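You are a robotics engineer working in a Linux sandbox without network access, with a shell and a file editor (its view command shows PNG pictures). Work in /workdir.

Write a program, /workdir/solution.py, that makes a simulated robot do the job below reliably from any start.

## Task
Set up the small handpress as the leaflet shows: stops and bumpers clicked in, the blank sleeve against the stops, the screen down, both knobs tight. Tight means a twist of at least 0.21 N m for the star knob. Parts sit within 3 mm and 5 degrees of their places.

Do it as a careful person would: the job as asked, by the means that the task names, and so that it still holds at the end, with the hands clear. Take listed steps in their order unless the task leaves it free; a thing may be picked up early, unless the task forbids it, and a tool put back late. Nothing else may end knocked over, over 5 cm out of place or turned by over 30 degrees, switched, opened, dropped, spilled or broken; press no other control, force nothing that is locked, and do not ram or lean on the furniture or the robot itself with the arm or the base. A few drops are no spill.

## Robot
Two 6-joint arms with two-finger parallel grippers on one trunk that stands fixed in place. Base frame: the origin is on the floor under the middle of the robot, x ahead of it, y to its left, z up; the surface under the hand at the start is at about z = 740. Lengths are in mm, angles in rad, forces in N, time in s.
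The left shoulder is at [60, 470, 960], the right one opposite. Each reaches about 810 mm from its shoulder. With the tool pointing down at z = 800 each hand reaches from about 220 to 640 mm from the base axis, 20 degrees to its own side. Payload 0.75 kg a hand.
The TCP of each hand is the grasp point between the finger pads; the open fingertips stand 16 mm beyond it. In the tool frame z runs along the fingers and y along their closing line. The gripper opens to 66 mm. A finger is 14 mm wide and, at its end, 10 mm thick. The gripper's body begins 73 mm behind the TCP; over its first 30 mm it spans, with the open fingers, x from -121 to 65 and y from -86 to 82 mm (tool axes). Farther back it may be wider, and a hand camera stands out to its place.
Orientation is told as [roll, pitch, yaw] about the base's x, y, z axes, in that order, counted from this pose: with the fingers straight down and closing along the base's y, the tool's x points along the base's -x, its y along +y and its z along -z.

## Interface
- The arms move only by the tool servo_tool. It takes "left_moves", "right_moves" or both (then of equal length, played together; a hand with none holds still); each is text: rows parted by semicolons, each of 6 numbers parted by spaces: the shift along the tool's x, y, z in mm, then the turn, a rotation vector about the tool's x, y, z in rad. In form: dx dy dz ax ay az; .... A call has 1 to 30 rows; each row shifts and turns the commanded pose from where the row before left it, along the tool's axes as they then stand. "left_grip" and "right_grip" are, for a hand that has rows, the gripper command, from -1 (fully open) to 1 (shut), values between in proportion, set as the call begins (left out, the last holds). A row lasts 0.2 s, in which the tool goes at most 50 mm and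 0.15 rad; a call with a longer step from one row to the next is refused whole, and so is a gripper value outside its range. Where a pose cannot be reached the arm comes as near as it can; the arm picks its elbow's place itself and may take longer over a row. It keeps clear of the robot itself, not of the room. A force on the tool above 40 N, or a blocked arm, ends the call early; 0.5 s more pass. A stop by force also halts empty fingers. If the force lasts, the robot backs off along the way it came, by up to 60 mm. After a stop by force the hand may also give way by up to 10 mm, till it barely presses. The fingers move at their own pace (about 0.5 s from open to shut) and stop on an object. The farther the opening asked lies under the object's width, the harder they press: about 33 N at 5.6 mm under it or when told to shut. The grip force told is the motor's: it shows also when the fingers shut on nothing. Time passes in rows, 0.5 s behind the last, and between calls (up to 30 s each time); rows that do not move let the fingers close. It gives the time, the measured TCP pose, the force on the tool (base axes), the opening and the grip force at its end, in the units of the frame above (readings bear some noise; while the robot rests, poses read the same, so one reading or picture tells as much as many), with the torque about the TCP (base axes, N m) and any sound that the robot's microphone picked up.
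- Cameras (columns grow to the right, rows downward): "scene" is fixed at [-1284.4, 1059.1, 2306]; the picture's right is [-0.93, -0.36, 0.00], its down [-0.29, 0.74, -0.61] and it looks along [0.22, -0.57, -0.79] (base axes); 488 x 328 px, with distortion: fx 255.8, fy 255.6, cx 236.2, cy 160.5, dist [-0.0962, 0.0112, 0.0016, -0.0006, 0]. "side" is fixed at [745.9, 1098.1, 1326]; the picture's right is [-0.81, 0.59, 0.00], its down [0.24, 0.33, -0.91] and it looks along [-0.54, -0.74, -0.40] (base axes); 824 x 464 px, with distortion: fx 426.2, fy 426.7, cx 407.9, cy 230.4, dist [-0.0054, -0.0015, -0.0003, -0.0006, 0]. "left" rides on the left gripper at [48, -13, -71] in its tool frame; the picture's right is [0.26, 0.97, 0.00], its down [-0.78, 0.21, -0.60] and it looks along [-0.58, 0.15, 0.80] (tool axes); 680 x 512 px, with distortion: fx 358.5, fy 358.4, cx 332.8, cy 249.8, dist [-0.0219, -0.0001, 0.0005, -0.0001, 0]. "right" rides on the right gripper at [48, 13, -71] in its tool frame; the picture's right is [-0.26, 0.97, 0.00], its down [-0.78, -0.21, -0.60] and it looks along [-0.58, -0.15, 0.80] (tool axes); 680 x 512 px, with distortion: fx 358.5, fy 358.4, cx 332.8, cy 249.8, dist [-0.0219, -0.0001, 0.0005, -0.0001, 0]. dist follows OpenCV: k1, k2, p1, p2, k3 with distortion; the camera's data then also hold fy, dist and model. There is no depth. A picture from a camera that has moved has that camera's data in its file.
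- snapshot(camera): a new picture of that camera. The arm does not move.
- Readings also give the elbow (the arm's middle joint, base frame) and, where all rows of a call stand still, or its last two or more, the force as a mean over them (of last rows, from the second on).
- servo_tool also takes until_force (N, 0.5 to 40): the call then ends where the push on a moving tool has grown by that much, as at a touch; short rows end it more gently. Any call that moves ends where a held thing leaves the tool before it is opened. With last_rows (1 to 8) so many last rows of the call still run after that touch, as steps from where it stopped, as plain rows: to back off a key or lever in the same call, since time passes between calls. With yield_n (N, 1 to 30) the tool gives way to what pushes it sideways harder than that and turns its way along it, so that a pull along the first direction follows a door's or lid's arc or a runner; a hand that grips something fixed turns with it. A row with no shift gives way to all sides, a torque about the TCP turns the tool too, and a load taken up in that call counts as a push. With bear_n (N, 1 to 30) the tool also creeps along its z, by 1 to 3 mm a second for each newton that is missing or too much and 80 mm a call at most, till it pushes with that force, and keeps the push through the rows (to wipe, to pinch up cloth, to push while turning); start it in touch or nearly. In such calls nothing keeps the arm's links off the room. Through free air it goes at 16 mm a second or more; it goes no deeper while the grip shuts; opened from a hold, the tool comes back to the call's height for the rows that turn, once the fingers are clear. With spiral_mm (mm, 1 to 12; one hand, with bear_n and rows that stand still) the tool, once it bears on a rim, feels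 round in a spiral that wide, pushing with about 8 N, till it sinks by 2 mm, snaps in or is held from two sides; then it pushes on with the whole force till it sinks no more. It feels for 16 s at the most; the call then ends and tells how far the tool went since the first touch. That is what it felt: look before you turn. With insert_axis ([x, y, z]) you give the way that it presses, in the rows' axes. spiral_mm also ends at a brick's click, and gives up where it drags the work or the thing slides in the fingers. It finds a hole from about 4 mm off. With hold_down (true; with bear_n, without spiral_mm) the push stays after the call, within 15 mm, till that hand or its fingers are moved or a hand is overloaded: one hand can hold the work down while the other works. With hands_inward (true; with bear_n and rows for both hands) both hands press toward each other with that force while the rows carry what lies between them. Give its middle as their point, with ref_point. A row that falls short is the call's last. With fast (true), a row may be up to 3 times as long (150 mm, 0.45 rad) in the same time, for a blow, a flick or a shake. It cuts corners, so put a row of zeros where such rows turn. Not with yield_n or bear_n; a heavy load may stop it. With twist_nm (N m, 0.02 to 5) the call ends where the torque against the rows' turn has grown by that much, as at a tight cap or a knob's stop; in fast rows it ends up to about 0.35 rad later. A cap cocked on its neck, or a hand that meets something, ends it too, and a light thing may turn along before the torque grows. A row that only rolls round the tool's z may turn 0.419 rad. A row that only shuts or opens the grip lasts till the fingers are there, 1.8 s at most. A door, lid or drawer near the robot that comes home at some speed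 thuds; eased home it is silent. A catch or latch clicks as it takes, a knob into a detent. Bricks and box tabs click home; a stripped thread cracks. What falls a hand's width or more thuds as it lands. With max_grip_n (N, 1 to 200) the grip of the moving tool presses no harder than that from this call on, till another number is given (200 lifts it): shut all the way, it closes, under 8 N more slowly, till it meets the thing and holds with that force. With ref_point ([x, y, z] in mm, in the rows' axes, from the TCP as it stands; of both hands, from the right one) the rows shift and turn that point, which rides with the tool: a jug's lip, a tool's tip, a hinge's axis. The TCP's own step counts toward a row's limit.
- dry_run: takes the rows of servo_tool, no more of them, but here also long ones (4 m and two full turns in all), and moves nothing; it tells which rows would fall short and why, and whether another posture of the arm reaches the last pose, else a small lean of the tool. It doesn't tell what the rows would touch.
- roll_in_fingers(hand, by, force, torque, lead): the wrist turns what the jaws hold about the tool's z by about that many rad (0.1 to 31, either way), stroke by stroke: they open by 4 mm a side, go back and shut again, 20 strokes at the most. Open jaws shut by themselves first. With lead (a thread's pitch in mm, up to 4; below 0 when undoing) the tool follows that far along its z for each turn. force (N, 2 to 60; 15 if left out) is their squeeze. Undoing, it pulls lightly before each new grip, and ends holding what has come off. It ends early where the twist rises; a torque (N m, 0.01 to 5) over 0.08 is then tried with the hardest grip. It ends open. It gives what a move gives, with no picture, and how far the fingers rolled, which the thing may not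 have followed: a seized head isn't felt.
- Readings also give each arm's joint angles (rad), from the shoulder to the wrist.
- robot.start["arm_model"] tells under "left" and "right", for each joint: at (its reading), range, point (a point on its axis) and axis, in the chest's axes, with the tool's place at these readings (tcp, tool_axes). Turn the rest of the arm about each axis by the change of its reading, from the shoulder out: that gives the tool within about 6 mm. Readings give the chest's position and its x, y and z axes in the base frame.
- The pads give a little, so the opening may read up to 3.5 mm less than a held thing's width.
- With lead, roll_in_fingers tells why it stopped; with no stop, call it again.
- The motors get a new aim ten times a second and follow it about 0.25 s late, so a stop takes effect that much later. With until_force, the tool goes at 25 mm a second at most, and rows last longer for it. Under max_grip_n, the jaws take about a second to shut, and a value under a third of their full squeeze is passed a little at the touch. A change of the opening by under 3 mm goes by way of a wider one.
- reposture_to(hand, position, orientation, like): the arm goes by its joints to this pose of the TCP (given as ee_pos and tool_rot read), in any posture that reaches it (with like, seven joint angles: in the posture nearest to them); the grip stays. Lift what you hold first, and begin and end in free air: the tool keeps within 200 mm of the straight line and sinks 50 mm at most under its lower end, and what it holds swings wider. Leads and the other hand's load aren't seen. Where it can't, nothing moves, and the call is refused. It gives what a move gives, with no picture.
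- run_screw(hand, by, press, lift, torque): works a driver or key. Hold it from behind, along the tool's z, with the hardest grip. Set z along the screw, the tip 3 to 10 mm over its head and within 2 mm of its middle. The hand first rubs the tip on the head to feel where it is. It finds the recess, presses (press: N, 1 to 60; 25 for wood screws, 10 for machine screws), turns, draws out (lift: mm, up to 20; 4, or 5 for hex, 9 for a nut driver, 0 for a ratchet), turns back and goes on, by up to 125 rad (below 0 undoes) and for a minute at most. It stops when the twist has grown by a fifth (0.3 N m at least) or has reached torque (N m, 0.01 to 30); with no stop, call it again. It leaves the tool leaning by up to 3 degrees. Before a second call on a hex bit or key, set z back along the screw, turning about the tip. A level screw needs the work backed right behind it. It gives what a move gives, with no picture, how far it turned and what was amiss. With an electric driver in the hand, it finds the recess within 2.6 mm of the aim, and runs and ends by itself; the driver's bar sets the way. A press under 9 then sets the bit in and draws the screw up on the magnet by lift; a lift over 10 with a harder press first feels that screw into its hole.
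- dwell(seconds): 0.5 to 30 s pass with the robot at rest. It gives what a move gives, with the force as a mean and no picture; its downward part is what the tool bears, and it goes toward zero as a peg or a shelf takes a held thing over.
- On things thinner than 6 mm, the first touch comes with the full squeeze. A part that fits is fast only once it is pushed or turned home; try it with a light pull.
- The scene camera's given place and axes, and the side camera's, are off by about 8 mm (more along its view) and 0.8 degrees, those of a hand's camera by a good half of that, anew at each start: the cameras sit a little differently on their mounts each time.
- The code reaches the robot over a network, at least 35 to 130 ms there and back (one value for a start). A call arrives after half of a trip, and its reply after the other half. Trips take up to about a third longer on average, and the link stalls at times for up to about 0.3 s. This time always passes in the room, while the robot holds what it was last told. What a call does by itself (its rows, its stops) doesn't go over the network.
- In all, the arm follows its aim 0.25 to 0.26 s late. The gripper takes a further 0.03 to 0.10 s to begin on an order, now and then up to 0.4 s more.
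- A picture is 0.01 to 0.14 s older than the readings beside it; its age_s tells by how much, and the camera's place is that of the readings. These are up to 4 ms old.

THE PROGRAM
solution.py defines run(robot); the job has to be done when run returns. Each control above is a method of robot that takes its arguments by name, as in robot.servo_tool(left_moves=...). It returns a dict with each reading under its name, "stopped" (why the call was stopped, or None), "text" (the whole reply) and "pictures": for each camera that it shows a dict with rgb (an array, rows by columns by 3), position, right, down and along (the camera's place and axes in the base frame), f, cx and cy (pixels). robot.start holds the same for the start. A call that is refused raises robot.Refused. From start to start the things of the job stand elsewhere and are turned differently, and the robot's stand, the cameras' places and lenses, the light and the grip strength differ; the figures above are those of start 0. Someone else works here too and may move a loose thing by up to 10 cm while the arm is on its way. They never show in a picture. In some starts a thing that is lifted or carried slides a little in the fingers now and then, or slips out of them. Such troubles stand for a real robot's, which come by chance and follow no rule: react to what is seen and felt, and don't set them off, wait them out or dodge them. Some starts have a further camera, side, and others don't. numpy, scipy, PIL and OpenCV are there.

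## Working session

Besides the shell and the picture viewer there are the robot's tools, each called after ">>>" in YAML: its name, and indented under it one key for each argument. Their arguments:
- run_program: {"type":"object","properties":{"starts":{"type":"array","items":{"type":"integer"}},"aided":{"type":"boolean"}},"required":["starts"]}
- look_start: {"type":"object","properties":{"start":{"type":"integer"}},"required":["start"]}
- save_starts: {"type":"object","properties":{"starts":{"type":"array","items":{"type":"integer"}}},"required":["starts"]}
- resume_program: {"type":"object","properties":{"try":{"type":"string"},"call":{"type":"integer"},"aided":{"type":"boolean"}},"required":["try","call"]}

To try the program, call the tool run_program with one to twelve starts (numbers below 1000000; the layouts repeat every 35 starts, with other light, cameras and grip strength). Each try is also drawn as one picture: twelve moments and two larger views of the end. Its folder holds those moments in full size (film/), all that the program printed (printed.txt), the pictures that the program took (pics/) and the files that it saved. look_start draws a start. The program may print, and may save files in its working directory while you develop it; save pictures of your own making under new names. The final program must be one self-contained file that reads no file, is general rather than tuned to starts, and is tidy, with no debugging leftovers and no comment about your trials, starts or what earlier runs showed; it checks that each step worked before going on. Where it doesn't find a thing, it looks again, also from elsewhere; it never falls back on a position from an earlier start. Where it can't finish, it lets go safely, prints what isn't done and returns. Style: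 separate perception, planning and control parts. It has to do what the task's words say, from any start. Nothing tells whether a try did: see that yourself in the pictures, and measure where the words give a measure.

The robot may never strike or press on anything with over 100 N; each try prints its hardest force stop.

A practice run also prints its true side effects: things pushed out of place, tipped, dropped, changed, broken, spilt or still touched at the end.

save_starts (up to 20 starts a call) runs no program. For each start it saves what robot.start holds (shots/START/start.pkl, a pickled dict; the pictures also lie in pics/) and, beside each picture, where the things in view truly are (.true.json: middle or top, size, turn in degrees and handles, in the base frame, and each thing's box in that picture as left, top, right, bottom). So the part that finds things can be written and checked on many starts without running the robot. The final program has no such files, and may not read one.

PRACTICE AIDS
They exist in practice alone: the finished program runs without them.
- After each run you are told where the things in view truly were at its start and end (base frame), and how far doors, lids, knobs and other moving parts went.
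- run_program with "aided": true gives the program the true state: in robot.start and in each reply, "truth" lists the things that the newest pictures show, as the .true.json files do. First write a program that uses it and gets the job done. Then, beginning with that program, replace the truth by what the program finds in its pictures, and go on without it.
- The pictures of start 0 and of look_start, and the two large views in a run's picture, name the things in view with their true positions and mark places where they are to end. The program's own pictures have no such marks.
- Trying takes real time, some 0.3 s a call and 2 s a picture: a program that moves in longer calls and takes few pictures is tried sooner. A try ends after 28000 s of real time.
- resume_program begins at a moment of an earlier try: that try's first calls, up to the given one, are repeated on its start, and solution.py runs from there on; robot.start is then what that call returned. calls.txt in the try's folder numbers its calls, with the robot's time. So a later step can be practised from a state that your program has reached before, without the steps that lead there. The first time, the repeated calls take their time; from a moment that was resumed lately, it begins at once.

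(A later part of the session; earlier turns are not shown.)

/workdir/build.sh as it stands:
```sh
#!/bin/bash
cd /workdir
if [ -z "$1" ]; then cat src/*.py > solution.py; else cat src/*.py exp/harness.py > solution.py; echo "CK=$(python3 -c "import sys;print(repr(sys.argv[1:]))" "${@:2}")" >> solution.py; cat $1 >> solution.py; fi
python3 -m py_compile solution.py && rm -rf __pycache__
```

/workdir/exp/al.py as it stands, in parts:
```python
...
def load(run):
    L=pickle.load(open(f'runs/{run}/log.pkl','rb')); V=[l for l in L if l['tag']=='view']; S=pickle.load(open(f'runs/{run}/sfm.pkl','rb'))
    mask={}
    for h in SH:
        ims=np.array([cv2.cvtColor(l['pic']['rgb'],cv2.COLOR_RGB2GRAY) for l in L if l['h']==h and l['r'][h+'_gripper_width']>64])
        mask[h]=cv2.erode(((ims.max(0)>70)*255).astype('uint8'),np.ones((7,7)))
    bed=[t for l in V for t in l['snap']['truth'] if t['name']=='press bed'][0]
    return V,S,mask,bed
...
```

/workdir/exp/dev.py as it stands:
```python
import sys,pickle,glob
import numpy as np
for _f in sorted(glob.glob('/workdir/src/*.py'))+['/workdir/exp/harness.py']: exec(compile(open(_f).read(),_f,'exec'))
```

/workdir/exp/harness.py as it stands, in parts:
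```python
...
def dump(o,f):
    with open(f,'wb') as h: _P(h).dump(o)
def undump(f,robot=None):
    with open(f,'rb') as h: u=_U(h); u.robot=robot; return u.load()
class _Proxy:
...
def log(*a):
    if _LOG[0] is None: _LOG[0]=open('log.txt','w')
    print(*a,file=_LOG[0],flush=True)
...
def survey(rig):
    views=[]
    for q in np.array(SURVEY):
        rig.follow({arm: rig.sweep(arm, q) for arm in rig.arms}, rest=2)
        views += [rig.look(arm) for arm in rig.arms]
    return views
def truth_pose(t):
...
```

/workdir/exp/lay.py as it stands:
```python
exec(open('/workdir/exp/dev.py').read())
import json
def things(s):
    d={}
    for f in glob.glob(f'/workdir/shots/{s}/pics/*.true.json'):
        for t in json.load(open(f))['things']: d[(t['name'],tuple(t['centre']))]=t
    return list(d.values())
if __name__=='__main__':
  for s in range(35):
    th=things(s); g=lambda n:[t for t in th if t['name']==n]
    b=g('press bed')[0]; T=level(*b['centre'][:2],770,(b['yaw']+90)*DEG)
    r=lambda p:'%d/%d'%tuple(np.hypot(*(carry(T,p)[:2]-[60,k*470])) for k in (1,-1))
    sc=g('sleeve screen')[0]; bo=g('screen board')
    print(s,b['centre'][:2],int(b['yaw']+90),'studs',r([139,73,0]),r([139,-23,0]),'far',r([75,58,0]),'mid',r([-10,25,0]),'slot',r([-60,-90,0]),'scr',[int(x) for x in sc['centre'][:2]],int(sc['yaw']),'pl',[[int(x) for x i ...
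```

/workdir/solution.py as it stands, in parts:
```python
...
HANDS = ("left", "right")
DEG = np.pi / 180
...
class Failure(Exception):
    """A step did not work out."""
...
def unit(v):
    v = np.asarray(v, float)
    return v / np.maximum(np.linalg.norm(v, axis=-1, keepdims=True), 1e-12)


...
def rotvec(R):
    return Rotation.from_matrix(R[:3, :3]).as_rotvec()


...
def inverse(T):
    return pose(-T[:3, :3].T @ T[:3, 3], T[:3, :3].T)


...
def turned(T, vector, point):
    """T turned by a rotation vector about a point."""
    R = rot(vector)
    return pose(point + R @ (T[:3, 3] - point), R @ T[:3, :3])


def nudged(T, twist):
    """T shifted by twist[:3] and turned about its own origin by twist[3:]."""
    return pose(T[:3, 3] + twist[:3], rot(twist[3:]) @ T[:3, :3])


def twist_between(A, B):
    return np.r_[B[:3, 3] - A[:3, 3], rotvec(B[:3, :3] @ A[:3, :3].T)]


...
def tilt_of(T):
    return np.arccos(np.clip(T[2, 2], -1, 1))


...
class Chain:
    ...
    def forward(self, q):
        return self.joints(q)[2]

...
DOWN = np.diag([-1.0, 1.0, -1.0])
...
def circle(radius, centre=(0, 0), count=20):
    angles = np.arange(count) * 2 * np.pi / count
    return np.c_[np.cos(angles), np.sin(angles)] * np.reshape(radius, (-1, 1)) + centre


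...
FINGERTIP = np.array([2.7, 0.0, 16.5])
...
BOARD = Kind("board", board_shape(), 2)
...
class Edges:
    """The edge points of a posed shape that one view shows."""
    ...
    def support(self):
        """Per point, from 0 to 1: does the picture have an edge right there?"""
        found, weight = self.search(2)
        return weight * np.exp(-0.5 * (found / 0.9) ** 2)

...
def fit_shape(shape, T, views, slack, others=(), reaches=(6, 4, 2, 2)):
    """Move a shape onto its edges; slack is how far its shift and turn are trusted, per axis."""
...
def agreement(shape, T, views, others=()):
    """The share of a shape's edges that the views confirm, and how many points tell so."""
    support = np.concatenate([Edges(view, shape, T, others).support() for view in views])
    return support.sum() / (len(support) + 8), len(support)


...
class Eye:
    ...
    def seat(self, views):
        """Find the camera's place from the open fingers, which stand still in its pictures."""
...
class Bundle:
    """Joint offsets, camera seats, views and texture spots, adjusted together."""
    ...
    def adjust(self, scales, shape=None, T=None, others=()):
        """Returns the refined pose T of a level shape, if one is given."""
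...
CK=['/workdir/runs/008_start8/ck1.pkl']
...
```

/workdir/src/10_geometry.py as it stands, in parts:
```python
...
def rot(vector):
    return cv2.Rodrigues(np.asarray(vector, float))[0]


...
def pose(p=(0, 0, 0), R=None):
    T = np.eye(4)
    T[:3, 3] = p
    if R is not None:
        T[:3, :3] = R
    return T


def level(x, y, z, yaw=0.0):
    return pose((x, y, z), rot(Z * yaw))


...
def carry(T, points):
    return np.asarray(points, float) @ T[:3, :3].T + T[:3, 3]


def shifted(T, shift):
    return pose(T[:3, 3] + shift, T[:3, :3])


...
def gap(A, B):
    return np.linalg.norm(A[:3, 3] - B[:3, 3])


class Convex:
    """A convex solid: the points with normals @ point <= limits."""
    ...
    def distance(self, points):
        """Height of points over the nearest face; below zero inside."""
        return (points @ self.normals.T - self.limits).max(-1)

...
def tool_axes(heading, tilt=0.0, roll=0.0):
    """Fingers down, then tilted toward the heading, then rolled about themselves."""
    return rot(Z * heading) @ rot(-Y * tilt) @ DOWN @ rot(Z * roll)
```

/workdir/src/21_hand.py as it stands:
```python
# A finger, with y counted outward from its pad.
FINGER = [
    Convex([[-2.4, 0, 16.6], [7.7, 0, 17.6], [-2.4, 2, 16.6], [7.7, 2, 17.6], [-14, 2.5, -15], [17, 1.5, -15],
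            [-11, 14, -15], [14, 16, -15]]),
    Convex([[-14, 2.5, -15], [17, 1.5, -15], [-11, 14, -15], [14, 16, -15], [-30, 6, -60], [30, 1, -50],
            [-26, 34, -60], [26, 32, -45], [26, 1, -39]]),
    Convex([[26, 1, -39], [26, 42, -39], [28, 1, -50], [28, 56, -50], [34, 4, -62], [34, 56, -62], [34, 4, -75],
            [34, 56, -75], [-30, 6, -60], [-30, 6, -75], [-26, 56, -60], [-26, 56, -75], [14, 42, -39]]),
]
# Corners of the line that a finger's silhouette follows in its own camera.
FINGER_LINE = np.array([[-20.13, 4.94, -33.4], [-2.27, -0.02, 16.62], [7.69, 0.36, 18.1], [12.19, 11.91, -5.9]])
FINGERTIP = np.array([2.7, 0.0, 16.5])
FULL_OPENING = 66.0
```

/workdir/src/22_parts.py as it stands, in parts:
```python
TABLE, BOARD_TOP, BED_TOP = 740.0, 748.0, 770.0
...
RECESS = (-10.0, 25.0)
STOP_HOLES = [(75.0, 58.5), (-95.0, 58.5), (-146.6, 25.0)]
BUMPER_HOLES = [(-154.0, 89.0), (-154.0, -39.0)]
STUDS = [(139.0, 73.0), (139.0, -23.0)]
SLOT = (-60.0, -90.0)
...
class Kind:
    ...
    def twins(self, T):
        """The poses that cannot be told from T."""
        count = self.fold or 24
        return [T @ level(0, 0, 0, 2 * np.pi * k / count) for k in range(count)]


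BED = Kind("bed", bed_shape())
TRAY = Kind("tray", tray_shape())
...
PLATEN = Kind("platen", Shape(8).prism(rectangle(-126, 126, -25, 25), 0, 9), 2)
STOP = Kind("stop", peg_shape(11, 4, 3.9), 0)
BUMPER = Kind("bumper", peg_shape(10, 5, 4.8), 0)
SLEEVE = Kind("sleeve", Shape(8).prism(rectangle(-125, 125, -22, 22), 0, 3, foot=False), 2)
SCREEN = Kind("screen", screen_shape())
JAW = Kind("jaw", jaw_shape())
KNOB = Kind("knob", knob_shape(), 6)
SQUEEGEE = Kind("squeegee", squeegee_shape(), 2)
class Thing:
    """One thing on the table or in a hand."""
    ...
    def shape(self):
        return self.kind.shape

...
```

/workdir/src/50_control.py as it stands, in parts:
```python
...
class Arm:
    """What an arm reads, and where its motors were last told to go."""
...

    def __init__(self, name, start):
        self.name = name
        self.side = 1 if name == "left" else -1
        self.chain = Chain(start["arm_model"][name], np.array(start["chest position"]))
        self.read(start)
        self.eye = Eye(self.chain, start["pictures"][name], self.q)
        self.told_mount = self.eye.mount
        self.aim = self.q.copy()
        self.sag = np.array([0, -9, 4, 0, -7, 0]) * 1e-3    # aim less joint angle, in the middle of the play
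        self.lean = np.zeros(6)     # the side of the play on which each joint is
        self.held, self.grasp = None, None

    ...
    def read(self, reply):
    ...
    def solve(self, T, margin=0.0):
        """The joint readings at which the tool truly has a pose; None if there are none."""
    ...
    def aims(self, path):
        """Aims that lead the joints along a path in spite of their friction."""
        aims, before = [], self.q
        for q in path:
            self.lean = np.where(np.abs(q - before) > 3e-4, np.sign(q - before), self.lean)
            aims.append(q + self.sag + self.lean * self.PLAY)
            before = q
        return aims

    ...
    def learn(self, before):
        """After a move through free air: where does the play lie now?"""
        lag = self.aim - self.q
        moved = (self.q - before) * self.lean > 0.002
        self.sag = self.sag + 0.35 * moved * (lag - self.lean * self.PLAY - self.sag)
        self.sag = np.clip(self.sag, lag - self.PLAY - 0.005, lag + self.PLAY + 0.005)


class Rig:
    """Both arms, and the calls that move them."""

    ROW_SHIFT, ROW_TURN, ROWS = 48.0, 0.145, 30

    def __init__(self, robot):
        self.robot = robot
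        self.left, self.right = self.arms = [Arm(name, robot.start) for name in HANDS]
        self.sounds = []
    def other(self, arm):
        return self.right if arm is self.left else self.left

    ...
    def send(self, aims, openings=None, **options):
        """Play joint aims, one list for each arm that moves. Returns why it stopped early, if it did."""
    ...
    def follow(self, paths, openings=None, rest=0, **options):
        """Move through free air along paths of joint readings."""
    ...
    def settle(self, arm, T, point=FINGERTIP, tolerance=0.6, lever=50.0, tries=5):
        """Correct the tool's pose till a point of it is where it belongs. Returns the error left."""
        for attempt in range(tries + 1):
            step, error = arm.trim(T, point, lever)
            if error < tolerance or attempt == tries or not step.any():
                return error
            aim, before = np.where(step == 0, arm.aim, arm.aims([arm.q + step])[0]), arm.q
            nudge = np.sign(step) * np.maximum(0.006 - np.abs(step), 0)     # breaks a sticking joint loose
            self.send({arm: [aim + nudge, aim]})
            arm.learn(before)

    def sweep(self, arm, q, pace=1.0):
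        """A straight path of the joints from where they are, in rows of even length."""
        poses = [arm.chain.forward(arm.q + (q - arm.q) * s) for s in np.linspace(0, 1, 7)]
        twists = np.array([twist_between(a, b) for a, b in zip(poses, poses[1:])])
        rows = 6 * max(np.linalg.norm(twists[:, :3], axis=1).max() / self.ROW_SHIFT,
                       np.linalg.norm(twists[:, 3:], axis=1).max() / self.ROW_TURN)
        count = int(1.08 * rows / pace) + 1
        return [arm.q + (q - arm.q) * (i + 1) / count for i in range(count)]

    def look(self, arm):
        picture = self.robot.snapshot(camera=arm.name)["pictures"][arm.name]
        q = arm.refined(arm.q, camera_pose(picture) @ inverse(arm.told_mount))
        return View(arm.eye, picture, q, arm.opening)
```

View /workdir/runs/010_start8/film.png

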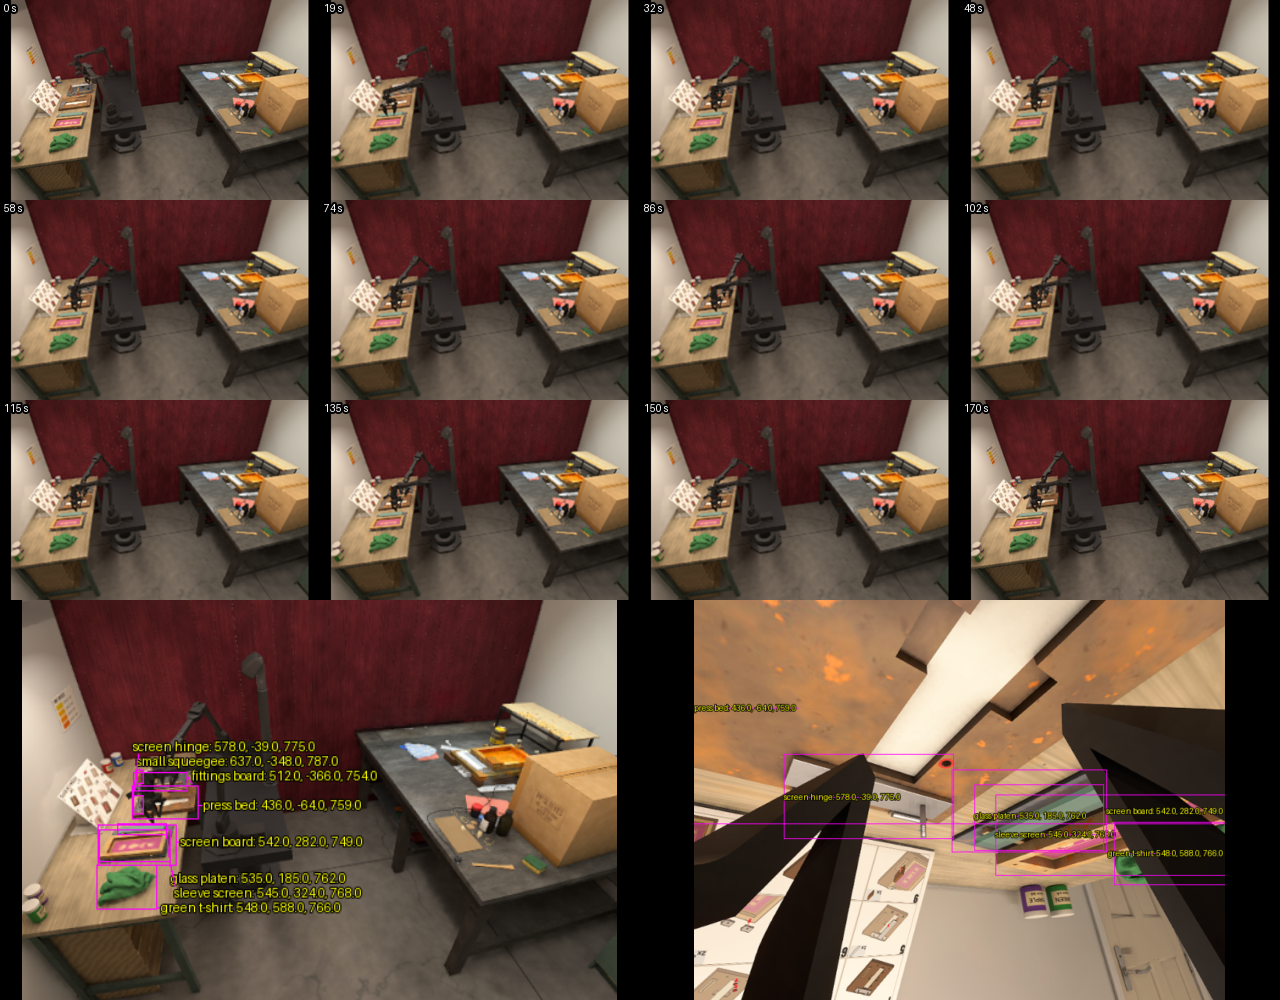

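```bash
cd /workdir
python3 - <<'EOF'
s=open('src/50_control.py').read()
a=s.index('    PLAY = '); b=s.index('    def __init__(self, name')
s=s[:a]+'''    JERK = np.array([1.6, 1.8, 2.4, 2.4, 2.4, 2.4]) * 1e-3   # scatter of where a joint comes to rest

'''+s[b:]
a=s.index('        self.sag = np.array('); b=s.index('        self.lean = np.zeros')
s=s[:a]+'''        self.play = np.array([1.2, 14, 7.5, 4, 4, 4]) * 1e-3    # lag of a joint behind its aim, from friction
        self.sag = np.array([0, -9, 4, 0, -5, 0]) * 1e-3        # aim less angle, in the middle of the play
'''+s[b:]
a=s.index('        lag = self.aim - self.q'); b=s.index('class Rig')
s=s[:a]+'''        lag = self.aim - self.q
        surprise = ((self.q - before) * self.lean > 0.002) * (lag - self.lean * self.play - self.sag)
        self.play = np.clip(self.play + 0.12 * self.lean * np.clip(surprise, -0.008, 0.008), 0, 0.03)
        self.sag = np.clip(self.sag + 0.3 * surprise, lag - self.play - 0.007, lag + self.play + 0.007)


'''+s[b:]
s=s.replace('self.lean * self.PLAY','self.lean * self.play')
a=s.index('            aim, before = np.where'); b=s.index('    def sweep')
s=s[:a]+'''            before, arm.lean = arm.q, np.sign(step)
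            self.send({arm: [arm.q + step + arm.sag + arm.lean * arm.play]})
            arm.learn(before)

'''+s[b:]
open('src/50_control.py','w').write(s)
EOF
cat > src/40_planning.py <<'EOF'
# ----------------------------------------------------------------------------
# Planning: room for the hands, and grasps
# ----------------------------------------------------------------------------

def skin(solid, step):
    """Points along the lines between the corners of a solid."""
    points = np.concatenate([np.linspace(a, b, int(np.linalg.norm(b - a) / step) + 2)
                             for a, b in itertools.combinations(solid.corners, 2)])
    points = points[solid.distance(points) > -0.1]
    return points[np.unique(np.round(points / (0.7 * step)), axis=0, return_index=True)[1]]


FINGER_SKIN = np.concatenate([FINGER[0].corners, skin(FINGER[0], 3), skin(FINGER[1], 8), skin(FINGER[2], 14)])
BODY_SKIN = np.concatenate([skin(solid, 18) for solid in BODY])


def hand_points(*openings):
    """Points on a hand, in the tool's frame, with the fingers at each of the openings."""
    return np.concatenate([BODY_SKIN] + [(FINGER_SKIN + Y * opening / 2) * [1, side, 1]
                                         for opening in openings for side in (1, -1)])


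class Ground:
    """A map of the heights of all that stands on the table, in cells of a millimetre."""

    CORNER, SIZE = np.array([120, -800]), (780, 1600)
    MARGINS = (0, 1, 3, 6, 12)

    def __init__(self, things):
        heights = np.full(self.SIZE, TABLE, np.float32)
        for thing in things:
            for solid in thing.shape.solids:
                corners = carry(thing.pose, solid.corners)[:, :2] - self.CORNER
                low = np.clip(np.floor(corners.min(0)).astype(int), 0, self.SIZE)
                high = np.clip(np.ceil(corners.max(0)).astype(int) + 1, 0, self.SIZE)
                window = heights[low[0]:high[0], low[1]:high[1]]
                normals = solid.normals @ thing.pose[:3, :3].T
                cells = np.moveaxis(np.indices(window.shape), 0, -1) + low + self.CORNER
                left = solid.limits + normals @ thing.place - cells @ normals[:, :2].T
                up = normals[:, 2] > -1e-6
                top = (left[..., up] / np.maximum(normals[up, 2], 1e-6)).min(-1)
                bottom = (left[..., ~up] / normals[~up, 2]).max(-1)
                window[...] = np.where(top >= bottom, np.maximum(window, top), window)
        self.maps = [cv2.dilate(heights, np.ones((2 * m + 1, 2 * m + 1), np.uint8)) for m in self.MARGINS]

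    def heights(self, points, margin=0):
        cells = np.clip(np.round(points[..., :2] - self.CORNER).astype(int), 0, np.subtract(self.SIZE, 1))
        return self.maps[self.MARGINS.index(margin)][cells[..., 0], cells[..., 1]]

    def headroom(self, points, margin=0):
        """How high the points stay over everything within a margin around them."""
        return (points[..., 2] - self.heights(points, margin)).min()


PAD = np.array([[2.7 + u * (5 + 0.33 * up), 0, 17.1 + 0.5 * u - up]
                for up in np.arange(0, 24, 0.5) for u in np.linspace(-1, 1, 11)])


class Grasp:
    """A pose of the tool in a thing's frame, with the width between the pads there."""

    def __init__(self, spot, heading, tilt, width, tip, cost=0.0, below=False):
        """The pads close on a spot, across the heading; their tips reach down to z = tip.

        From below, the hand comes from the thing's underside and tip is the height that they reach up to.
        """
        axes = tool_axes(heading, tilt)
        flip = rot(X * np.pi) if below else np.eye(3)
        spot, tip = flip @ np.asarray(spot, float), -tip if below else tip
        pad = PAD @ axes.T
        lift = tip - pad[:, 2].min()
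        touch = pad[pad[:, 2] + lift < 2 * spot[2] - tip].mean(0)
        self.tool = pose(R=flip) @ pose(np.r_[spot[:2] - touch[:2], lift], axes)
        self.width, self.tilt, self.below = width, tilt, below
        self.cost = cost + 0.6 * tilt ** 2

    def points(self, spare):
        return hand_points(self.width, min(self.width + 2 * spare, FULL_OPENING))


def grasps_for(kind):
    """The ways to hold a thing; those that its symmetry adds are left out."""
    tilts = np.arange(-35, 56, 5) * DEG
    half, quarter = np.pi, np.pi / 2
    if kind is PLATEN:
        return [Grasp((0, 0, 5), 0, tilt, 50, 2) for tilt in tilts]
    if kind is SLEEVE:
        return [Grasp((0, 0, 1), 0, tilt, 44, -2 - 1.5 * abs(tilt)) for tilt in tilts]
    if kind in (STOP, BUMPER):
        return [Grasp((0, 0, 1.5), 0, tilt, 22 if kind is STOP else 20, tip, cost)
                for tilt in tilts for tip, cost in ((-3, 0), (-1, 0.5))]
    if kind is SCREEN:
        return [Grasp((x, y, 12), heading, tilt, 22, 4, abs(x) / 20)
                for x in (0,) for y in (-69, 69) for heading in (0, half) for tilt in tilts]
    if kind is JAW:
        return ([Grasp((3, 0, 3.5), heading, tilt, 42, -1) for heading in (0, half) for tilt in tilts]
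                + [Grasp((3.1, 0, 3.5), heading, tilt, 36.3, 0.5, 0.5)
                   for heading in (quarter, -quarter) for tilt in tilts])
    if kind is KNOB:
        return [Grasp((0, 0, 17), 0, tilt, 29.5, 10) for tilt in tilts]
    return [Grasp((x, 0, 62), 0, tilt, 18, 52, abs(x) / 40) for x in (-25, 0, 25) for tilt in tilts]


def strain(arm, T):
    """How awkward a pose is for an arm, and the rise from it; infinite out of reach."""
    q = arm.solve(T)
    if q is None or arm.solve(shifted(T, 20 * Z)) is None:
        return np.inf
    return (0.15 / (q[2] - 0.33)) ** 2 + (0.25 / q[4]) ** 2 + (q[3] / 1.8) ** 4 + (q[5] / 2.8) ** 4


def crowding(ground, T, points):
    """How tight a pose is for a hand; infinite where it would touch something."""
    points = carry(T, points)
    if ground.headroom(points) < 0.7 or ground.headroom(points[:len(BODY_SKIN)], 6) < 4:
        return np.inf
    return (sum(price for margin, price in ((1, 2.0), (3, 0.7), (6, 0.2)) if ground.headroom(points, margin) < 0)
            + 4 / ground.headroom(points[:len(BODY_SKIN)], 6))


class Hold:
    """An arm at a thing in a given pose: the grasp, the room around the pads, and the cost."""

    def __init__(self, arm, grasp, T, spare, cost):
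        self.arm, self.grasp, self.pose, self.spare, self.cost = arm, grasp, T, spare, cost

    @property
    def tool(self):
        return self.pose @ self.grasp.tool

    @property
    def opening(self):
        return min(self.grasp.width + 2 * self.spare, FULL_OPENING)


def best_hold(arm, grasp, poses, ground):
    """The easiest of the poses at which an arm can take or leave a thing with a grasp; None if there is none."""
    best = None
    for cost, k in sorted((strain(arm, T @ grasp.tool), k) for k, T in enumerate(poses)):
        for spare, price in ((7, 0), (4, 0.5), (2.5, 1.5)):
            if cost + price >= (best.cost if best else np.inf):
                break
            total = cost + price + crowding(ground, poses[k] @ grasp.tool, grasp.points(spare))
            if total < (best.cost if best else np.inf):
                best = Hold(arm, grasp, poses[k], spare, total)
    return best


def plan_carry(arms, kind, start, goals, ground):
    """The best pair of holds by which one arm takes a thing from its pose to one of the goals."""
    plans = []
    for arm, grasp in itertools.product(arms, grasps_for(kind)):
        take = best_hold(arm, grasp, kind.twins(start), ground)
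        leave = take and best_hold(arm, grasp, goals, ground)
        if leave:
            plans.append((take.cost + 1.5 * leave.cost + grasp.cost, take, leave))
    return min(plans, key=lambda plan: plan[0]) if plans else None


EOF
cat >> src/21_hand.py <<'EOF'
EOF
python3 - <<'EOF'
s=open('/workdir/src/21_hand.py').read()
s=s.replace('''# Corners of the line''','''BODY = [Convex(list(itertools.product((-121, 65), (-86, 86), (-103, -73)))),
        Convex(list(itertools.product((-60, 55), (-50, 50), (-215, -103))))]
# Corners of the line''')
open('/workdir/src/21_hand.py','w').write(s)
s=open('/workdir/exp/harness.py').read()
s+='''
def truth_things(truth):
    out=[]
    for t in truth:
        k,T=truth_pose(t)
        if t['name']=='fittings board': k,T=TRAY,level(*t['centre'][:2],748,(t['yaw']+90)*DEG)
        if k is not None and not any(o.kind is k and gap(o.pose,T)<10 for o in out): out.append(Thing(k,T))
    return out
def seats(kind):
    if kind is PLATEN: return [level(*RECESS,-9)]
    if kind is STOP: return [level(*h,0) for h in STOP_HOLES]
    if kind is BUMPER: return [level(*h,0) for h in BUMPER_HOLES]
    if kind is SLEEVE: return [level(-10.5,25.5,0)]
    if kind is SCREEN: return [level(-5,25,6)]
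    if kind is JAW: return [level(*h,26) for h in STUDS]
    if kind is KNOB: return [level(*h,39) for h in STUDS]
    return [level(*SLOT,0)]
'''
open('/workdir/exp/harness.py','w').write(s)
EOF
cat > exp/pl1.py <<'EOF'
exec(open('/workdir/exp/lay.py').read().split("if __name__")[0])
import time
print(len(FINGER_SKIN),len(BODY_SKIN))
for s in map(int,sys.argv[1:]):
    st=pickle.load(open(f'shots/{s}/start.pkl','rb')); arms=[Arm(h,st) for h in HANDS]; th=truth_things(things(s)); t0=time.time()
    bed=[t for t in th if t.kind is BED][0]; bed.pose=shifted(bed.pose,[-45 if bed.pose[0,3]>450 else -8,0,0])
    if not any(t.kind is TRAY for t in th): th.append(Thing(TRAY,[t for t in th if t.kind is SLEEVE][0].pose@pose((0,98,-10))))
    out=''
    for kind in (PLATEN,STOP,BUMPER,SLEEVE,SCREEN,JAW,KNOB,SQUEEGEE):
        for p,S in zip([t for t in th if t.kind is kind],seats(kind)):
            G=Ground([t for t in th if t is not p]); pl=plan_carry(arms,kind,p.pose,kind.twins(bed.pose@S),G)
            out+=' %s%s'%(kind.name[:3],'-' if pl is None else ':%s%d(%.1f)'%(pl[1].arm.name[0],round(pl[1].grasp.tilt/DEG),pl[0])); p.pose=bed.pose@S
    print(s,out,'%.0fs'%(time.time()-t0))
EOF
python3 exp/pl1.py 0 1 2 4 8 9 10 12 17 18
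```

```text
332 322Traceback (most recent call last):
  File "/workdir/exp/pl1.py", line 5, in <module>
    st=pickle.load(open(f'shots/{s}/start.pkl','rb')); arms=[Arm(h,st) for h in HANDS]; th=truth_things(things(s)); t0=time.time()
                                                                                           ~~~~~~~~~~~~^^^^^^^^^^^
  File "/workdir/exp/harness.py", line 61, in truth_things
    k,T=truth_pose(t)
        ~~~~~~~~~~^^^
  File "/workdir/exp/harness.py", line 46, in truth_pose
    c=np.array(t['centre']); R=rot(Z*t['yaw']*DEG); n=t['name']
                                     ~^^^^^^^
KeyError: 'yaw'
```

```bash
cd /workdir; sed -i "s/R=rot(Z\*t\['yaw'\]\*DEG); n=t/R=rot(Z*t.get('yaw',0)*DEG); n=t/" exp/harness.py; python3 exp/pl1.py 0 1 2 4 8 9 10 12 17 18
```

```text
332 322
0  pla:l0(0.4) sto- sto- sto- bum- bum- sle- scr:l-5(0.3) jaw- jaw- kno:r55(2.7) kno:r30(1.3) squ:r0(0.3) 11s
1  pla:l15(0.6) sto- sto- sto- bum- bum- sle- scr:l-20(0.8) jaw- jaw- kno:r40(1.7) kno:r20(0.9) squ:r-5(0.3) 9s
2  pla:l0(0.3) sto- sto- sto- bum- bum- sle- scr:l-5(0.3) jaw- jaw- kno- kno- squ:r30(0.9) 10s
4  pla- sto- sto- bum- bum- sle- scr:l-20(0.9) jaw- jaw- kno:r30(1.3) kno:r15(0.8) squ:r-10(0.3) 11s
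8  pla:l25(1.0) sto- sto- bum- bum- sle- scr:l10(0.5) jaw- jaw- kno:r55(3.1) kno:r35(1.2) squ:r5(0.5) 9s
9  pla:l10(0.5) sto- sto- sto- bum- bum- sle- scr:l-20(1.0) jaw- jaw- kno- kno:r45(1.7) squ:r10(0.5) 11s
10  pla:l0(0.4) sto- sto- sto- bum- bum- sle- scr:l-20(0.8) jaw- jaw- kno- kno:r40(1.7) squ:r0(0.4) 10s
12  pla- sto- sto- sto- bum- bum- sle- scr:l15(0.7) jaw- jaw- kno:r-5(0.3) kno:r-5(0.3) squ- 10s
17  pla- sto- sto- sto- bum- bum- sle- scr:l10(0.6) jaw- jaw- kno:r30(1.2) kno:r15(0.8) squ:r-10(0.3) 15s
18  pla:l40(1.9) sto- sto- sto- bum- bum- sle- scr:l-10(1.3) jaw- jaw- kno:r-5(0.3) kno:r5(0.4) squ- 7s
```

```bash
cd /workdir; cat > src/52_moves.py <<'EOF'
# ----------------------------------------------------------------------------
# Control: moving about among the things
# ----------------------------------------------------------------------------

PARKED = np.array([0.0, -0.25, 2.05, 0.0, 1.35, 0.0])


def blend(A, B, share):
    return nudged(A, share * twist_between(A, B))


class Mover:
    """Moves the hands among the things on the table."""

    def __init__(self, rig, things):
        self.rig, self.things = rig, things

    def ground(self, *without):
        held = [arm.held for arm in self.rig.arms]
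        return Ground([thing for thing in self.things if thing not in without and thing not in held])

    @staticmethod
    def joints(arm, T):
        q = arm.solve(T, -0.1)
        if q is None:
            raise Failure(f"a pose is out of the {arm.name} arm's reach")
        return q

    @staticmethod
    def above(arm, T, height):
        """Joints for a pose over T, drawn in toward the shoulder where the reach asks for that."""
        inward = unit((arm.chain.shoulder - T[:3, 3]) * [1, 1, 0])
        for back in (0, 5, 10, 20, 40, -20, -50):
            q = arm.solve(shifted(T, height * Z + back * inward), -0.1)
            if q is not None:
                return q
        raise Failure(f"the {arm.name} arm cannot rise from a pose")

    def straight(self, arm, A, B, step):
        twist = twist_between(A, B)
        count = int(max(np.linalg.norm(twist[:3]), 250 * np.linalg.norm(twist[3:])) / step) + 1
        return [self.joints(arm, blend(A, B, (i + 1) / count)) for i in range(count)]

    def run(self, arm, path, opening=None, rest=0):
        stopped = self.rig.follow({arm: path}, None if opening is None else {arm: opening}, rest)
        if stopped:
            raise Failure(f"the {arm.name} arm was {stopped}")

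    def line(self, arm, T, step=12.0, opening=None, rest=0):
        """Go straight to a pose through free air; step is the way per row."""
        self.run(arm, self.straight(arm, arm.tool, T, step), opening, rest)

    def travel(self, arm, goal, opening=None, rest=0):
        """Go to a pose: up, across and down, as high as the things on the way ask."""
        ground, start = self.ground(), arm.tool
        points = hand_points(arm.opening if opening is None else opening)[::2]
        if arm.held:
            points = np.r_[points, carry(arm.grasp, arm.held.shape.edges[:, 0])]
        pace = 0.6 if arm.held else 1.0
        for height in np.arange(min(start[2, 3], goal[2, 3]), 1150, 20):
            rise, fall = ([self.above(arm, T, h) for h in np.linspace(0, max(height - T[2, 3], 0), 1 + int(
                np.ceil(max(height - T[2, 3], 0) / (36 * pace))))] for T in (start, goal))
            across = self.rig.sweep(arm, fall[-1], pace, rise[-1])
            checked = [rise[-1], *across]
            checked += [(a + b) / 2 for a, b in zip(checked, across)]
            if all(ground.headroom(carry(arm.eye.tool(q), points), 12) > 18 for q in checked):
                return self.run(arm, rise[1:] + across + fall[-2::-1], opening, rest)
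        raise Failure(f"the {arm.name} arm finds no free way")

    def park(self, arm):
        if np.abs(arm.q - PARKED).max() > 0.2:
            self.travel(arm, arm.eye.tool(PARKED))

    def push(self, arm, poses, **options):
        """Aim at poses that may lie beyond a contact; the soft joints turn the excess into a force."""
        aims = [self.joints(arm, T) + arm.sag for T in poses]
        return self.rig.send({arm: aims}, **options)

    def grip(self, arm, opening, force=200):
        self.rig.send({arm: [arm.aim]}, {arm: opening}, max_grip_n=force)


EOF
python3 - <<'EOF'
s=open('src/50_control.py').read()
a=s.index('    def sweep'); b=s.index('    def look')
s=s[:a]+'''    def sweep(self, arm, goal, pace=1.0, start=None):
        """A straight path of the joints, in as few rows as the pace allows."""
        start = arm.q if start is None else start
        poses = [arm.chain.forward(q) for q in np.linspace(start, goal, 7)]
        twists = np.array([twist_between(a, b) for a, b in zip(poses, poses[1:])])
        rows = 6 * max(np.linalg.norm(twists[:, :3], axis=1).max() / self.ROW_SHIFT,
                       np.linalg.norm(twists[:, 3:], axis=1).max() / self.ROW_TURN)
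        return list(np.linspace(start, goal, int(1.08 * rows / pace) + 2)[1:])

'''+s[b:]
open('src/50_control.py','w').write(s)
EOF
cat > exp/lab.py <<'EOF'
class Lab:
    def __init__(s,robot):
        s.robot=robot; rig=s.rig=Rig(robot); views=survey(rig); dump((views,list(robot.truth.values())),'survey.pkl')
        for arm in rig.arms: arm.eye.seat([v for v in views if v.eye is arm.eye])
        B=Bundle(views,755); B.adjust([20,12,8,5,3,2,1,.7,.5,.5]); log('cal',len(B.spots),B.error)
        s.things=truth_things(robot.truth.values()); s.m=Mover(rig,s.things); s.bed=s.one(BED); T0=s.bed.pose
        s.bed.pose=fit_shape(BED.shape,T0,views,[6,6,6,.02,.02,.03],reaches=(12,8,6,4,2,2)); s.W=s.bed.pose@inverse(T0)
        if not s.all(TRAY): s.things.append(Thing(TRAY,s.one(SLEEVE).pose@pose((0,98,-10))))
        for t in s.things:
            if t is not s.bed: t.pose=s.W@t.pose
        for t in s.things:
            if t is not s.bed: s.refit(t,views,[2,2,1,.01,.01,.02],(5,3,2))
        s.n=0
    def all(s,k): return [t for t in s.things if t.kind is k]
    def one(s,k): return s.all(k)[0]
    def others(s,t): return [(o.shape,o.pose) for o in s.things if o is not t and o.kind not in(TRAY,BOARD) and gap(o.pose,t.pose)<300 or o.kind is TRAY and o is not t and gap(o.pose,t.pose)<250]
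    def refit(s,t,views,slack,reaches=(10,6,4,2,2),tag=''):
        T=fit_shape(t.shape,t.pose,views,slack,s.others(t),reaches); log(' fit',tag,t.kind.name,twist_between(t.pose,T)*[1,1,1,57,57,57],'%.2f %d'%agreement(t.shape,T,views,s.others(t))); t.pose=T
    def ck(s,name): dump(s,name+'.pkl'); log('CHECKPOINT',name,s.robot.n,s.robot.t); s.calls=s.robot.n
    def look(s,arm,name=None):
        v=s.rig.look(arm)
        if name:
            im=cv2.resize(v.rgb[:,:,::-1],None,fx=1.5,fy=1.5,interpolation=cv2.INTER_CUBIC)
            for t in s.things:
                if np.linalg.norm(t.place-v.origin)<450:
                    e=Edges(v,t.shape,t.pose,s.others(t))
                    if len(e.index):
                        for p,w in zip(e.pixels*1.5+.25,e.support()): cv2.circle(im,(int(round(p[0]*16)),int(round(p[1]*16))),14,(0,255,0) if w>.4 else (255,0,255),-1,cv2.LINE_AA,4)
            s.n+=1; cv2.imwrite('o%02d_%s.png'%(s.n,name),im[::-1,::-1])
        return v
    def true(s,name):
        return [(t['centre'],t.get('yaw'),t.get('tilt')) for t in s.robot.last if name in t['name']]
    def rel(s,T): T=inverse(s.bed.pose)@T; return np.r_[T[:3,3],rotvec(T)/DEG]
    def view_pose(s,arm,p,dist,elev,az=0):
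        hd=np.arctan2(*(p-arm.chain.shoulder)[1::-1])+az*DEG
        for d in range(dist,600,15):
            T=pose(p,tool_axes(hd,(54-elev)*DEG)); T=shifted(T,-(T@arm.eye.mount)[:3,2]*(d-87))
            if arm.solve(T) is not None: return T
    def observe(s,arm,p,dist=260,elev=40,az=0): s.m.travel(arm,s.view_pose(arm,p,dist,elev,az),66,rest=1)
    def pull(s,dist=45):
        bed,m=s.bed,s.m; sg=np.sign(bed.pose[0,0]); start=bed.pose; p=carry(bed.pose,[-10-14*sg,-9,-5])
        arm=min(s.rig.arms,key=lambda a:np.linalg.norm(a.chain.shoulder-p)); m.park(s.rig.other(arm)); hd=np.arctan2(*(p-arm.chain.shoulder)[1::-1])
        T=min((pose(p,tool_axes(hd,t*DEG))@pose(-FINGERTIP) for t in range(0,45,5)),key=lambda T:strain(arm,T)+tilt_of(T@pose(R=DOWN))**2)
        m.travel(arm,shifted(T,20*Z),0); s.rig.settle(arm,shifted(T,20*Z),tolerance=2); m.line(arm,T); off=np.zeros(3)
        for k in range(14):
            d=carry(arm.tool,FINGERTIP)-p; log(' pull',d,off,arm.force)
            if -d[0]>dist-1: break
            off+=np.array([-min(12,dist+d[0]+2),-1.3*d[1],-.5*d[2]]); m.push(arm,[shifted(T,off)]*2)
        d=carry(arm.tool,FINGERTIP)-p; bed.pose=shifted(start,[d[0]+3,0,0]); m.push(arm,[shifted(arm.tool,[4,0,0])]*2); m.line(arm,shifted(arm.tool,30*Z))
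        V=[]
        for q,az in (([-60,0,0],-20),([60,25,0],15)):
            s.observe(arm,carry(bed.pose,q),230,60,az); V.append(s.look(arm))
        s.refit(bed,V,[8,8,.5,.002,.002,.08],(24,16,10,6,4,2,2)); log(s.true('bed'))
    def pick(s,t,hold,force=200,name=None):
        arm,m=hold.arm,s.m; m.park(s.rig.other(arm)); V=[]; S=inverse(t.pose)@hold.tool
        m.travel(arm,arm.eye.tool(m.above(arm,hold.tool,75)),66,rest=1); V.append(s.look(arm))
        m.line(arm,arm.eye.tool(m.above(arm,hold.tool,25)),20,rest=1); V.append(s.look(arm))
        s.refit(t,V,[3,3,1.5,.02,.02,.03 if t.kind.fold else .001]); T=t.pose@S
        m.line(arm,shifted(T,10*Z),opening=hold.opening); e1=s.rig.settle(arm,shifted(T,10*Z),tolerance=1.5,tries=2)
        m.line(arm,T,6); e=s.rig.settle(arm,T,tolerance=1.0,tries=3); m.grip(arm,0,force)
        arm.held,arm.grasp=t,inverse(arm.tool)@t.pose; G=arm.grasp.copy(); G[1,3]=inverse(S)[1,3]; G=turned(G,np.cross(G[:3,:3]@S[:3,1],Y),FINGERTIP); arm.grasp=G
        log('picked',t.kind.name,arm.name,'tilt',hold.grasp.tilt/DEG,'err %.1f %.1f'%(e1,e),'open',arm.opening,arm.squeeze,twist_between(arm.tool,T)[:3])
        m.line(arm,arm.eye.tool(m.above(arm,arm.tool,30)),8,rest=1); s.inhand(arm,name)
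    def inhand(s,arm,name=None,slack=(2,.3,2,.03,.05,.02)):
        t=arm.held; v=s.rig.look(arm); v.pose=arm.eye.mount
        G=fit_shape(t.shape,arm.grasp,[v],slack,reaches=(10,6,4,2,2)); log(' inhand',twist_between(arm.grasp,G)*[1,1,1,57,57,57],'%.2f %d'%agreement(t.shape,G,[v]),'open',arm.opening); arm.grasp=G; t.pose=arm.tool@G
        if name: s.look(arm,name)
    def release(s,arm,opening,rise=35):
        s.m.grip(arm,opening); arm.held=None; s.m.line(arm,arm.eye.tool(s.m.above(arm,arm.tool,rise)),10)
def resume(robot):
    robot=_Proxy(robot); L=undump(CK[0],robot); robot.n=int(CK[1]); return L
EOF
cat > exp/t3.py <<'EOF'
def run(robot):
    L=Lab(_Proxy(robot)); L.ck('a'); L.pull(); L.ck('b')
    t=L.one(PLATEN); _,take,leave=plan_carry(L.rig.arms,PLATEN,t.pose,PLATEN.twins(L.bed.pose@seats(PLATEN)[0]),L.m.ground(t))
    L.pick(t,take,name='held'); arm=take.arm; L.goal=leave.pose; L.arm=arm
    L.m.travel(arm,shifted(L.goal,30*Z)@inverse(arm.grasp),rest=1); L.inhand(arm,'over'); o=L.rig.other(arm); L.observe(o,L.goal[:3,3],330,45); L.look(o,'obs'); L.ck('c')
EOF
sed -i 's#exp/harness.py > solution.py#exp/harness.py exp/lab.py > solution.py#' build.sh; sed -i "s#\['/workdir/exp/harness.py'\]#['/workdir/exp/harness.py','/workdir/exp/lab.py']#" exp/dev.py; ./build.sh exp/t3.py
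```

```text
(no output)
```

>>> run_program:
  starts: [1,15]
  aided: true

```text
start 1: the program ran to its end; ended at 93 s after 67 calls; force stops 0; side effects: sp glass is still touched; sp glass does not stay where it was left; picture: runs/011_start1/film.png
truly, at the start (base frame, mm): press bed middle [472.0, -50.0, 761.0], turned -90.0 degrees; glass platen middle [461.0, 158.0, 762.0], turned -94.0 degrees; blank sleeve middle [475.0, -467.0, 759.0], turned -1.0 degrees; sleeve screen middle [468.0, 363.0, 768.0], turned 86.0 degrees; clamp jaw middle [540.0, -375.0, 752.0], turned 178.0 degrees; clamp jaw middle [506.0, -544.0, 744.0], turned -5.0 degrees; small squeegee middle [601.0, -357.0, 787.0], turned -91.0 degrees; register stop middle [360.0, -308.0, 754.0], turned -96.0 degrees; register stop middle [437.0, -306.0, 754.0], turned -152.0 degrees; register stop middle [412.0, -207.0, 746.0], turned 36.0 degrees; screen bumper middle [497.0, -265.0, 761.0], turned -91.0 degrees; screen bumper middle [520.0, -224.0, 747.0], turned 47.0 degrees; star knob middle [415.0, -339.0, 759.0], turned 147.0 degrees; star knob middle [391.0, -392.0, 759.0], turned -91.0 degrees; screen board middle [467.0, 255.0, 749.0], turned -94.0 degrees; screen hinge middle [614.0, -25.0, 775.0], turned to -0.0 degrees (shut 0.0, open 65.0)
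truly, at the end (base frame, mm): press bed middle [418.0, -44.0, 761.0], turned -92.0 degrees; glass platen middle [406.0, -20.0, 797.0], turned -92.0 degrees; blank sleeve middle [475.0, -467.0, 759.0], turned -1.0 degrees; sleeve screen middle [468.0, 363.0, 768.0], turned 86.0 degrees; clamp jaw middle [540.0, -375.0, 752.0], turned 178.0 degrees; clamp jaw middle [506.0, -544.0, 744.0], turned -5.0 degrees; small squeegee middle [601.0, -357.0, 787.0], turned -91.0 degrees; register stop middle [412.0, -207.0, 746.0], turned 36.0 degrees; screen bumper middle [497.0, -265.0, 761.0], turned -91.0 degrees; screen bumper middle [520.0, -224.0, 747.0], turned 47.0 degrees; star knob middle [415.0, -339.0, 759.0], turned 147.0 degrees; star knob middle [391.0, -392.0, 759.0], turned -91.0 degrees; screen hinge middle [561.0, -23.0, 775.0], turned to -0.0 degrees (shut 0.0, open 65.0); screen board middle [467.0, 255.0, 749.0], turned -94.0 degrees; fittings board middle [476.0, -370.0, 754.0], turned -91.0 degrees; leaflet middle [797.0, -33.0, 873.0], turned -87.0 degrees
truly, parts that move: screen hinge turns from 0 (shut) to 65 (open) degrees: -0 at the start, -0 to -0 on the way, -0 at the end

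start 15: the program ran to its end; ended at 95 s after 70 calls; force stops 0; side effects: sp glass is still touched; sp glass does not stay where it was left; picture: runs/011_start15/film.png
truly, at the start (base frame, mm): press bed middle [522.0, -50.0, 761.0], turned -90.0 degrees; glass platen middle [509.0, 152.0, 762.0], turned -87.0 degrees; blank sleeve middle [512.0, -457.0, 759.0], turned 0.0 degrees; sleeve screen middle [472.0, 352.0, 768.0], turned -78.0 degrees; clamp jaw middle [502.0, -316.0, 752.0], turned 163.0 degrees; clamp jaw middle [705.0, -389.0, 748.0], turned -68.0 degrees; small squeegee middle [637.0, -345.0, 787.0], turned -90.0 degrees; register stop middle [344.0, -270.0, 754.0], turned 27.0 degrees; register stop middle [425.0, -221.0, 746.0], turned -80.0 degrees; register stop middle [482.0, -255.0, 760.0], turned -90.0 degrees; screen bumper middle [525.0, -220.0, 747.0], turned 40.0 degrees; screen bumper middle [568.0, -275.0, 755.0], turned -156.0 degrees; star knob middle [443.0, -319.0, 759.0], turned -77.0 degrees; star knob middle [427.0, -383.0, 759.0], turned -90.0 degrees; screen board middle [503.0, 249.0, 749.0], turned -87.0 degrees; fittings board middle [512.0, -360.0, 754.0], turned -90.0 degrees
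truly, at the end (base frame, mm): press bed middle [522.0, -50.0, 761.0], turned -90.0 degrees; glass platen middle [470.0, -25.0, 793.0], turned -90.0 degrees; blank sleeve middle [512.0, -457.0, 759.0], turned 0.0 degrees; sleeve screen middle [472.0, 352.0, 768.0], turned -78.0 degrees; clamp jaw middle [502.0, -316.0, 752.0], turned 163.0 degrees; clamp jaw middle [705.0, -389.0, 748.0], turned -68.0 degrees; small squeegee middle [637.0, -345.0, 787.0], turned -90.0 degrees; register stop middle [425.0, -221.0, 746.0], turned -80.0 degrees; register stop middle [482.0, -255.0, 760.0], turned -90.0 degrees; screen bumper middle [525.0, -220.0, 747.0], turned 40.0 degrees; screen bumper middle [568.0, -275.0, 755.0], turned -156.0 degrees; star knob middle [427.0, -383.0, 759.0], turned -90.0 degrees; screen hinge middle [664.0, -25.0, 775.0], turned to -0.0 degrees (shut 0.0, open 65.0); screen board middle [503.0, 249.0, 749.0], turned -87.0 degrees; fittings board middle [512.0, -360.0, 754.0], turned -90.0 degrees; leaflet middle [843.0, -31.0, 873.0], turned -96.0 degrees
truly, parts that move: screen hinge turns from 0 (shut) to 65 (open) degrees: -0 at the start, -0 to -0 on the way, -0 at the end
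```

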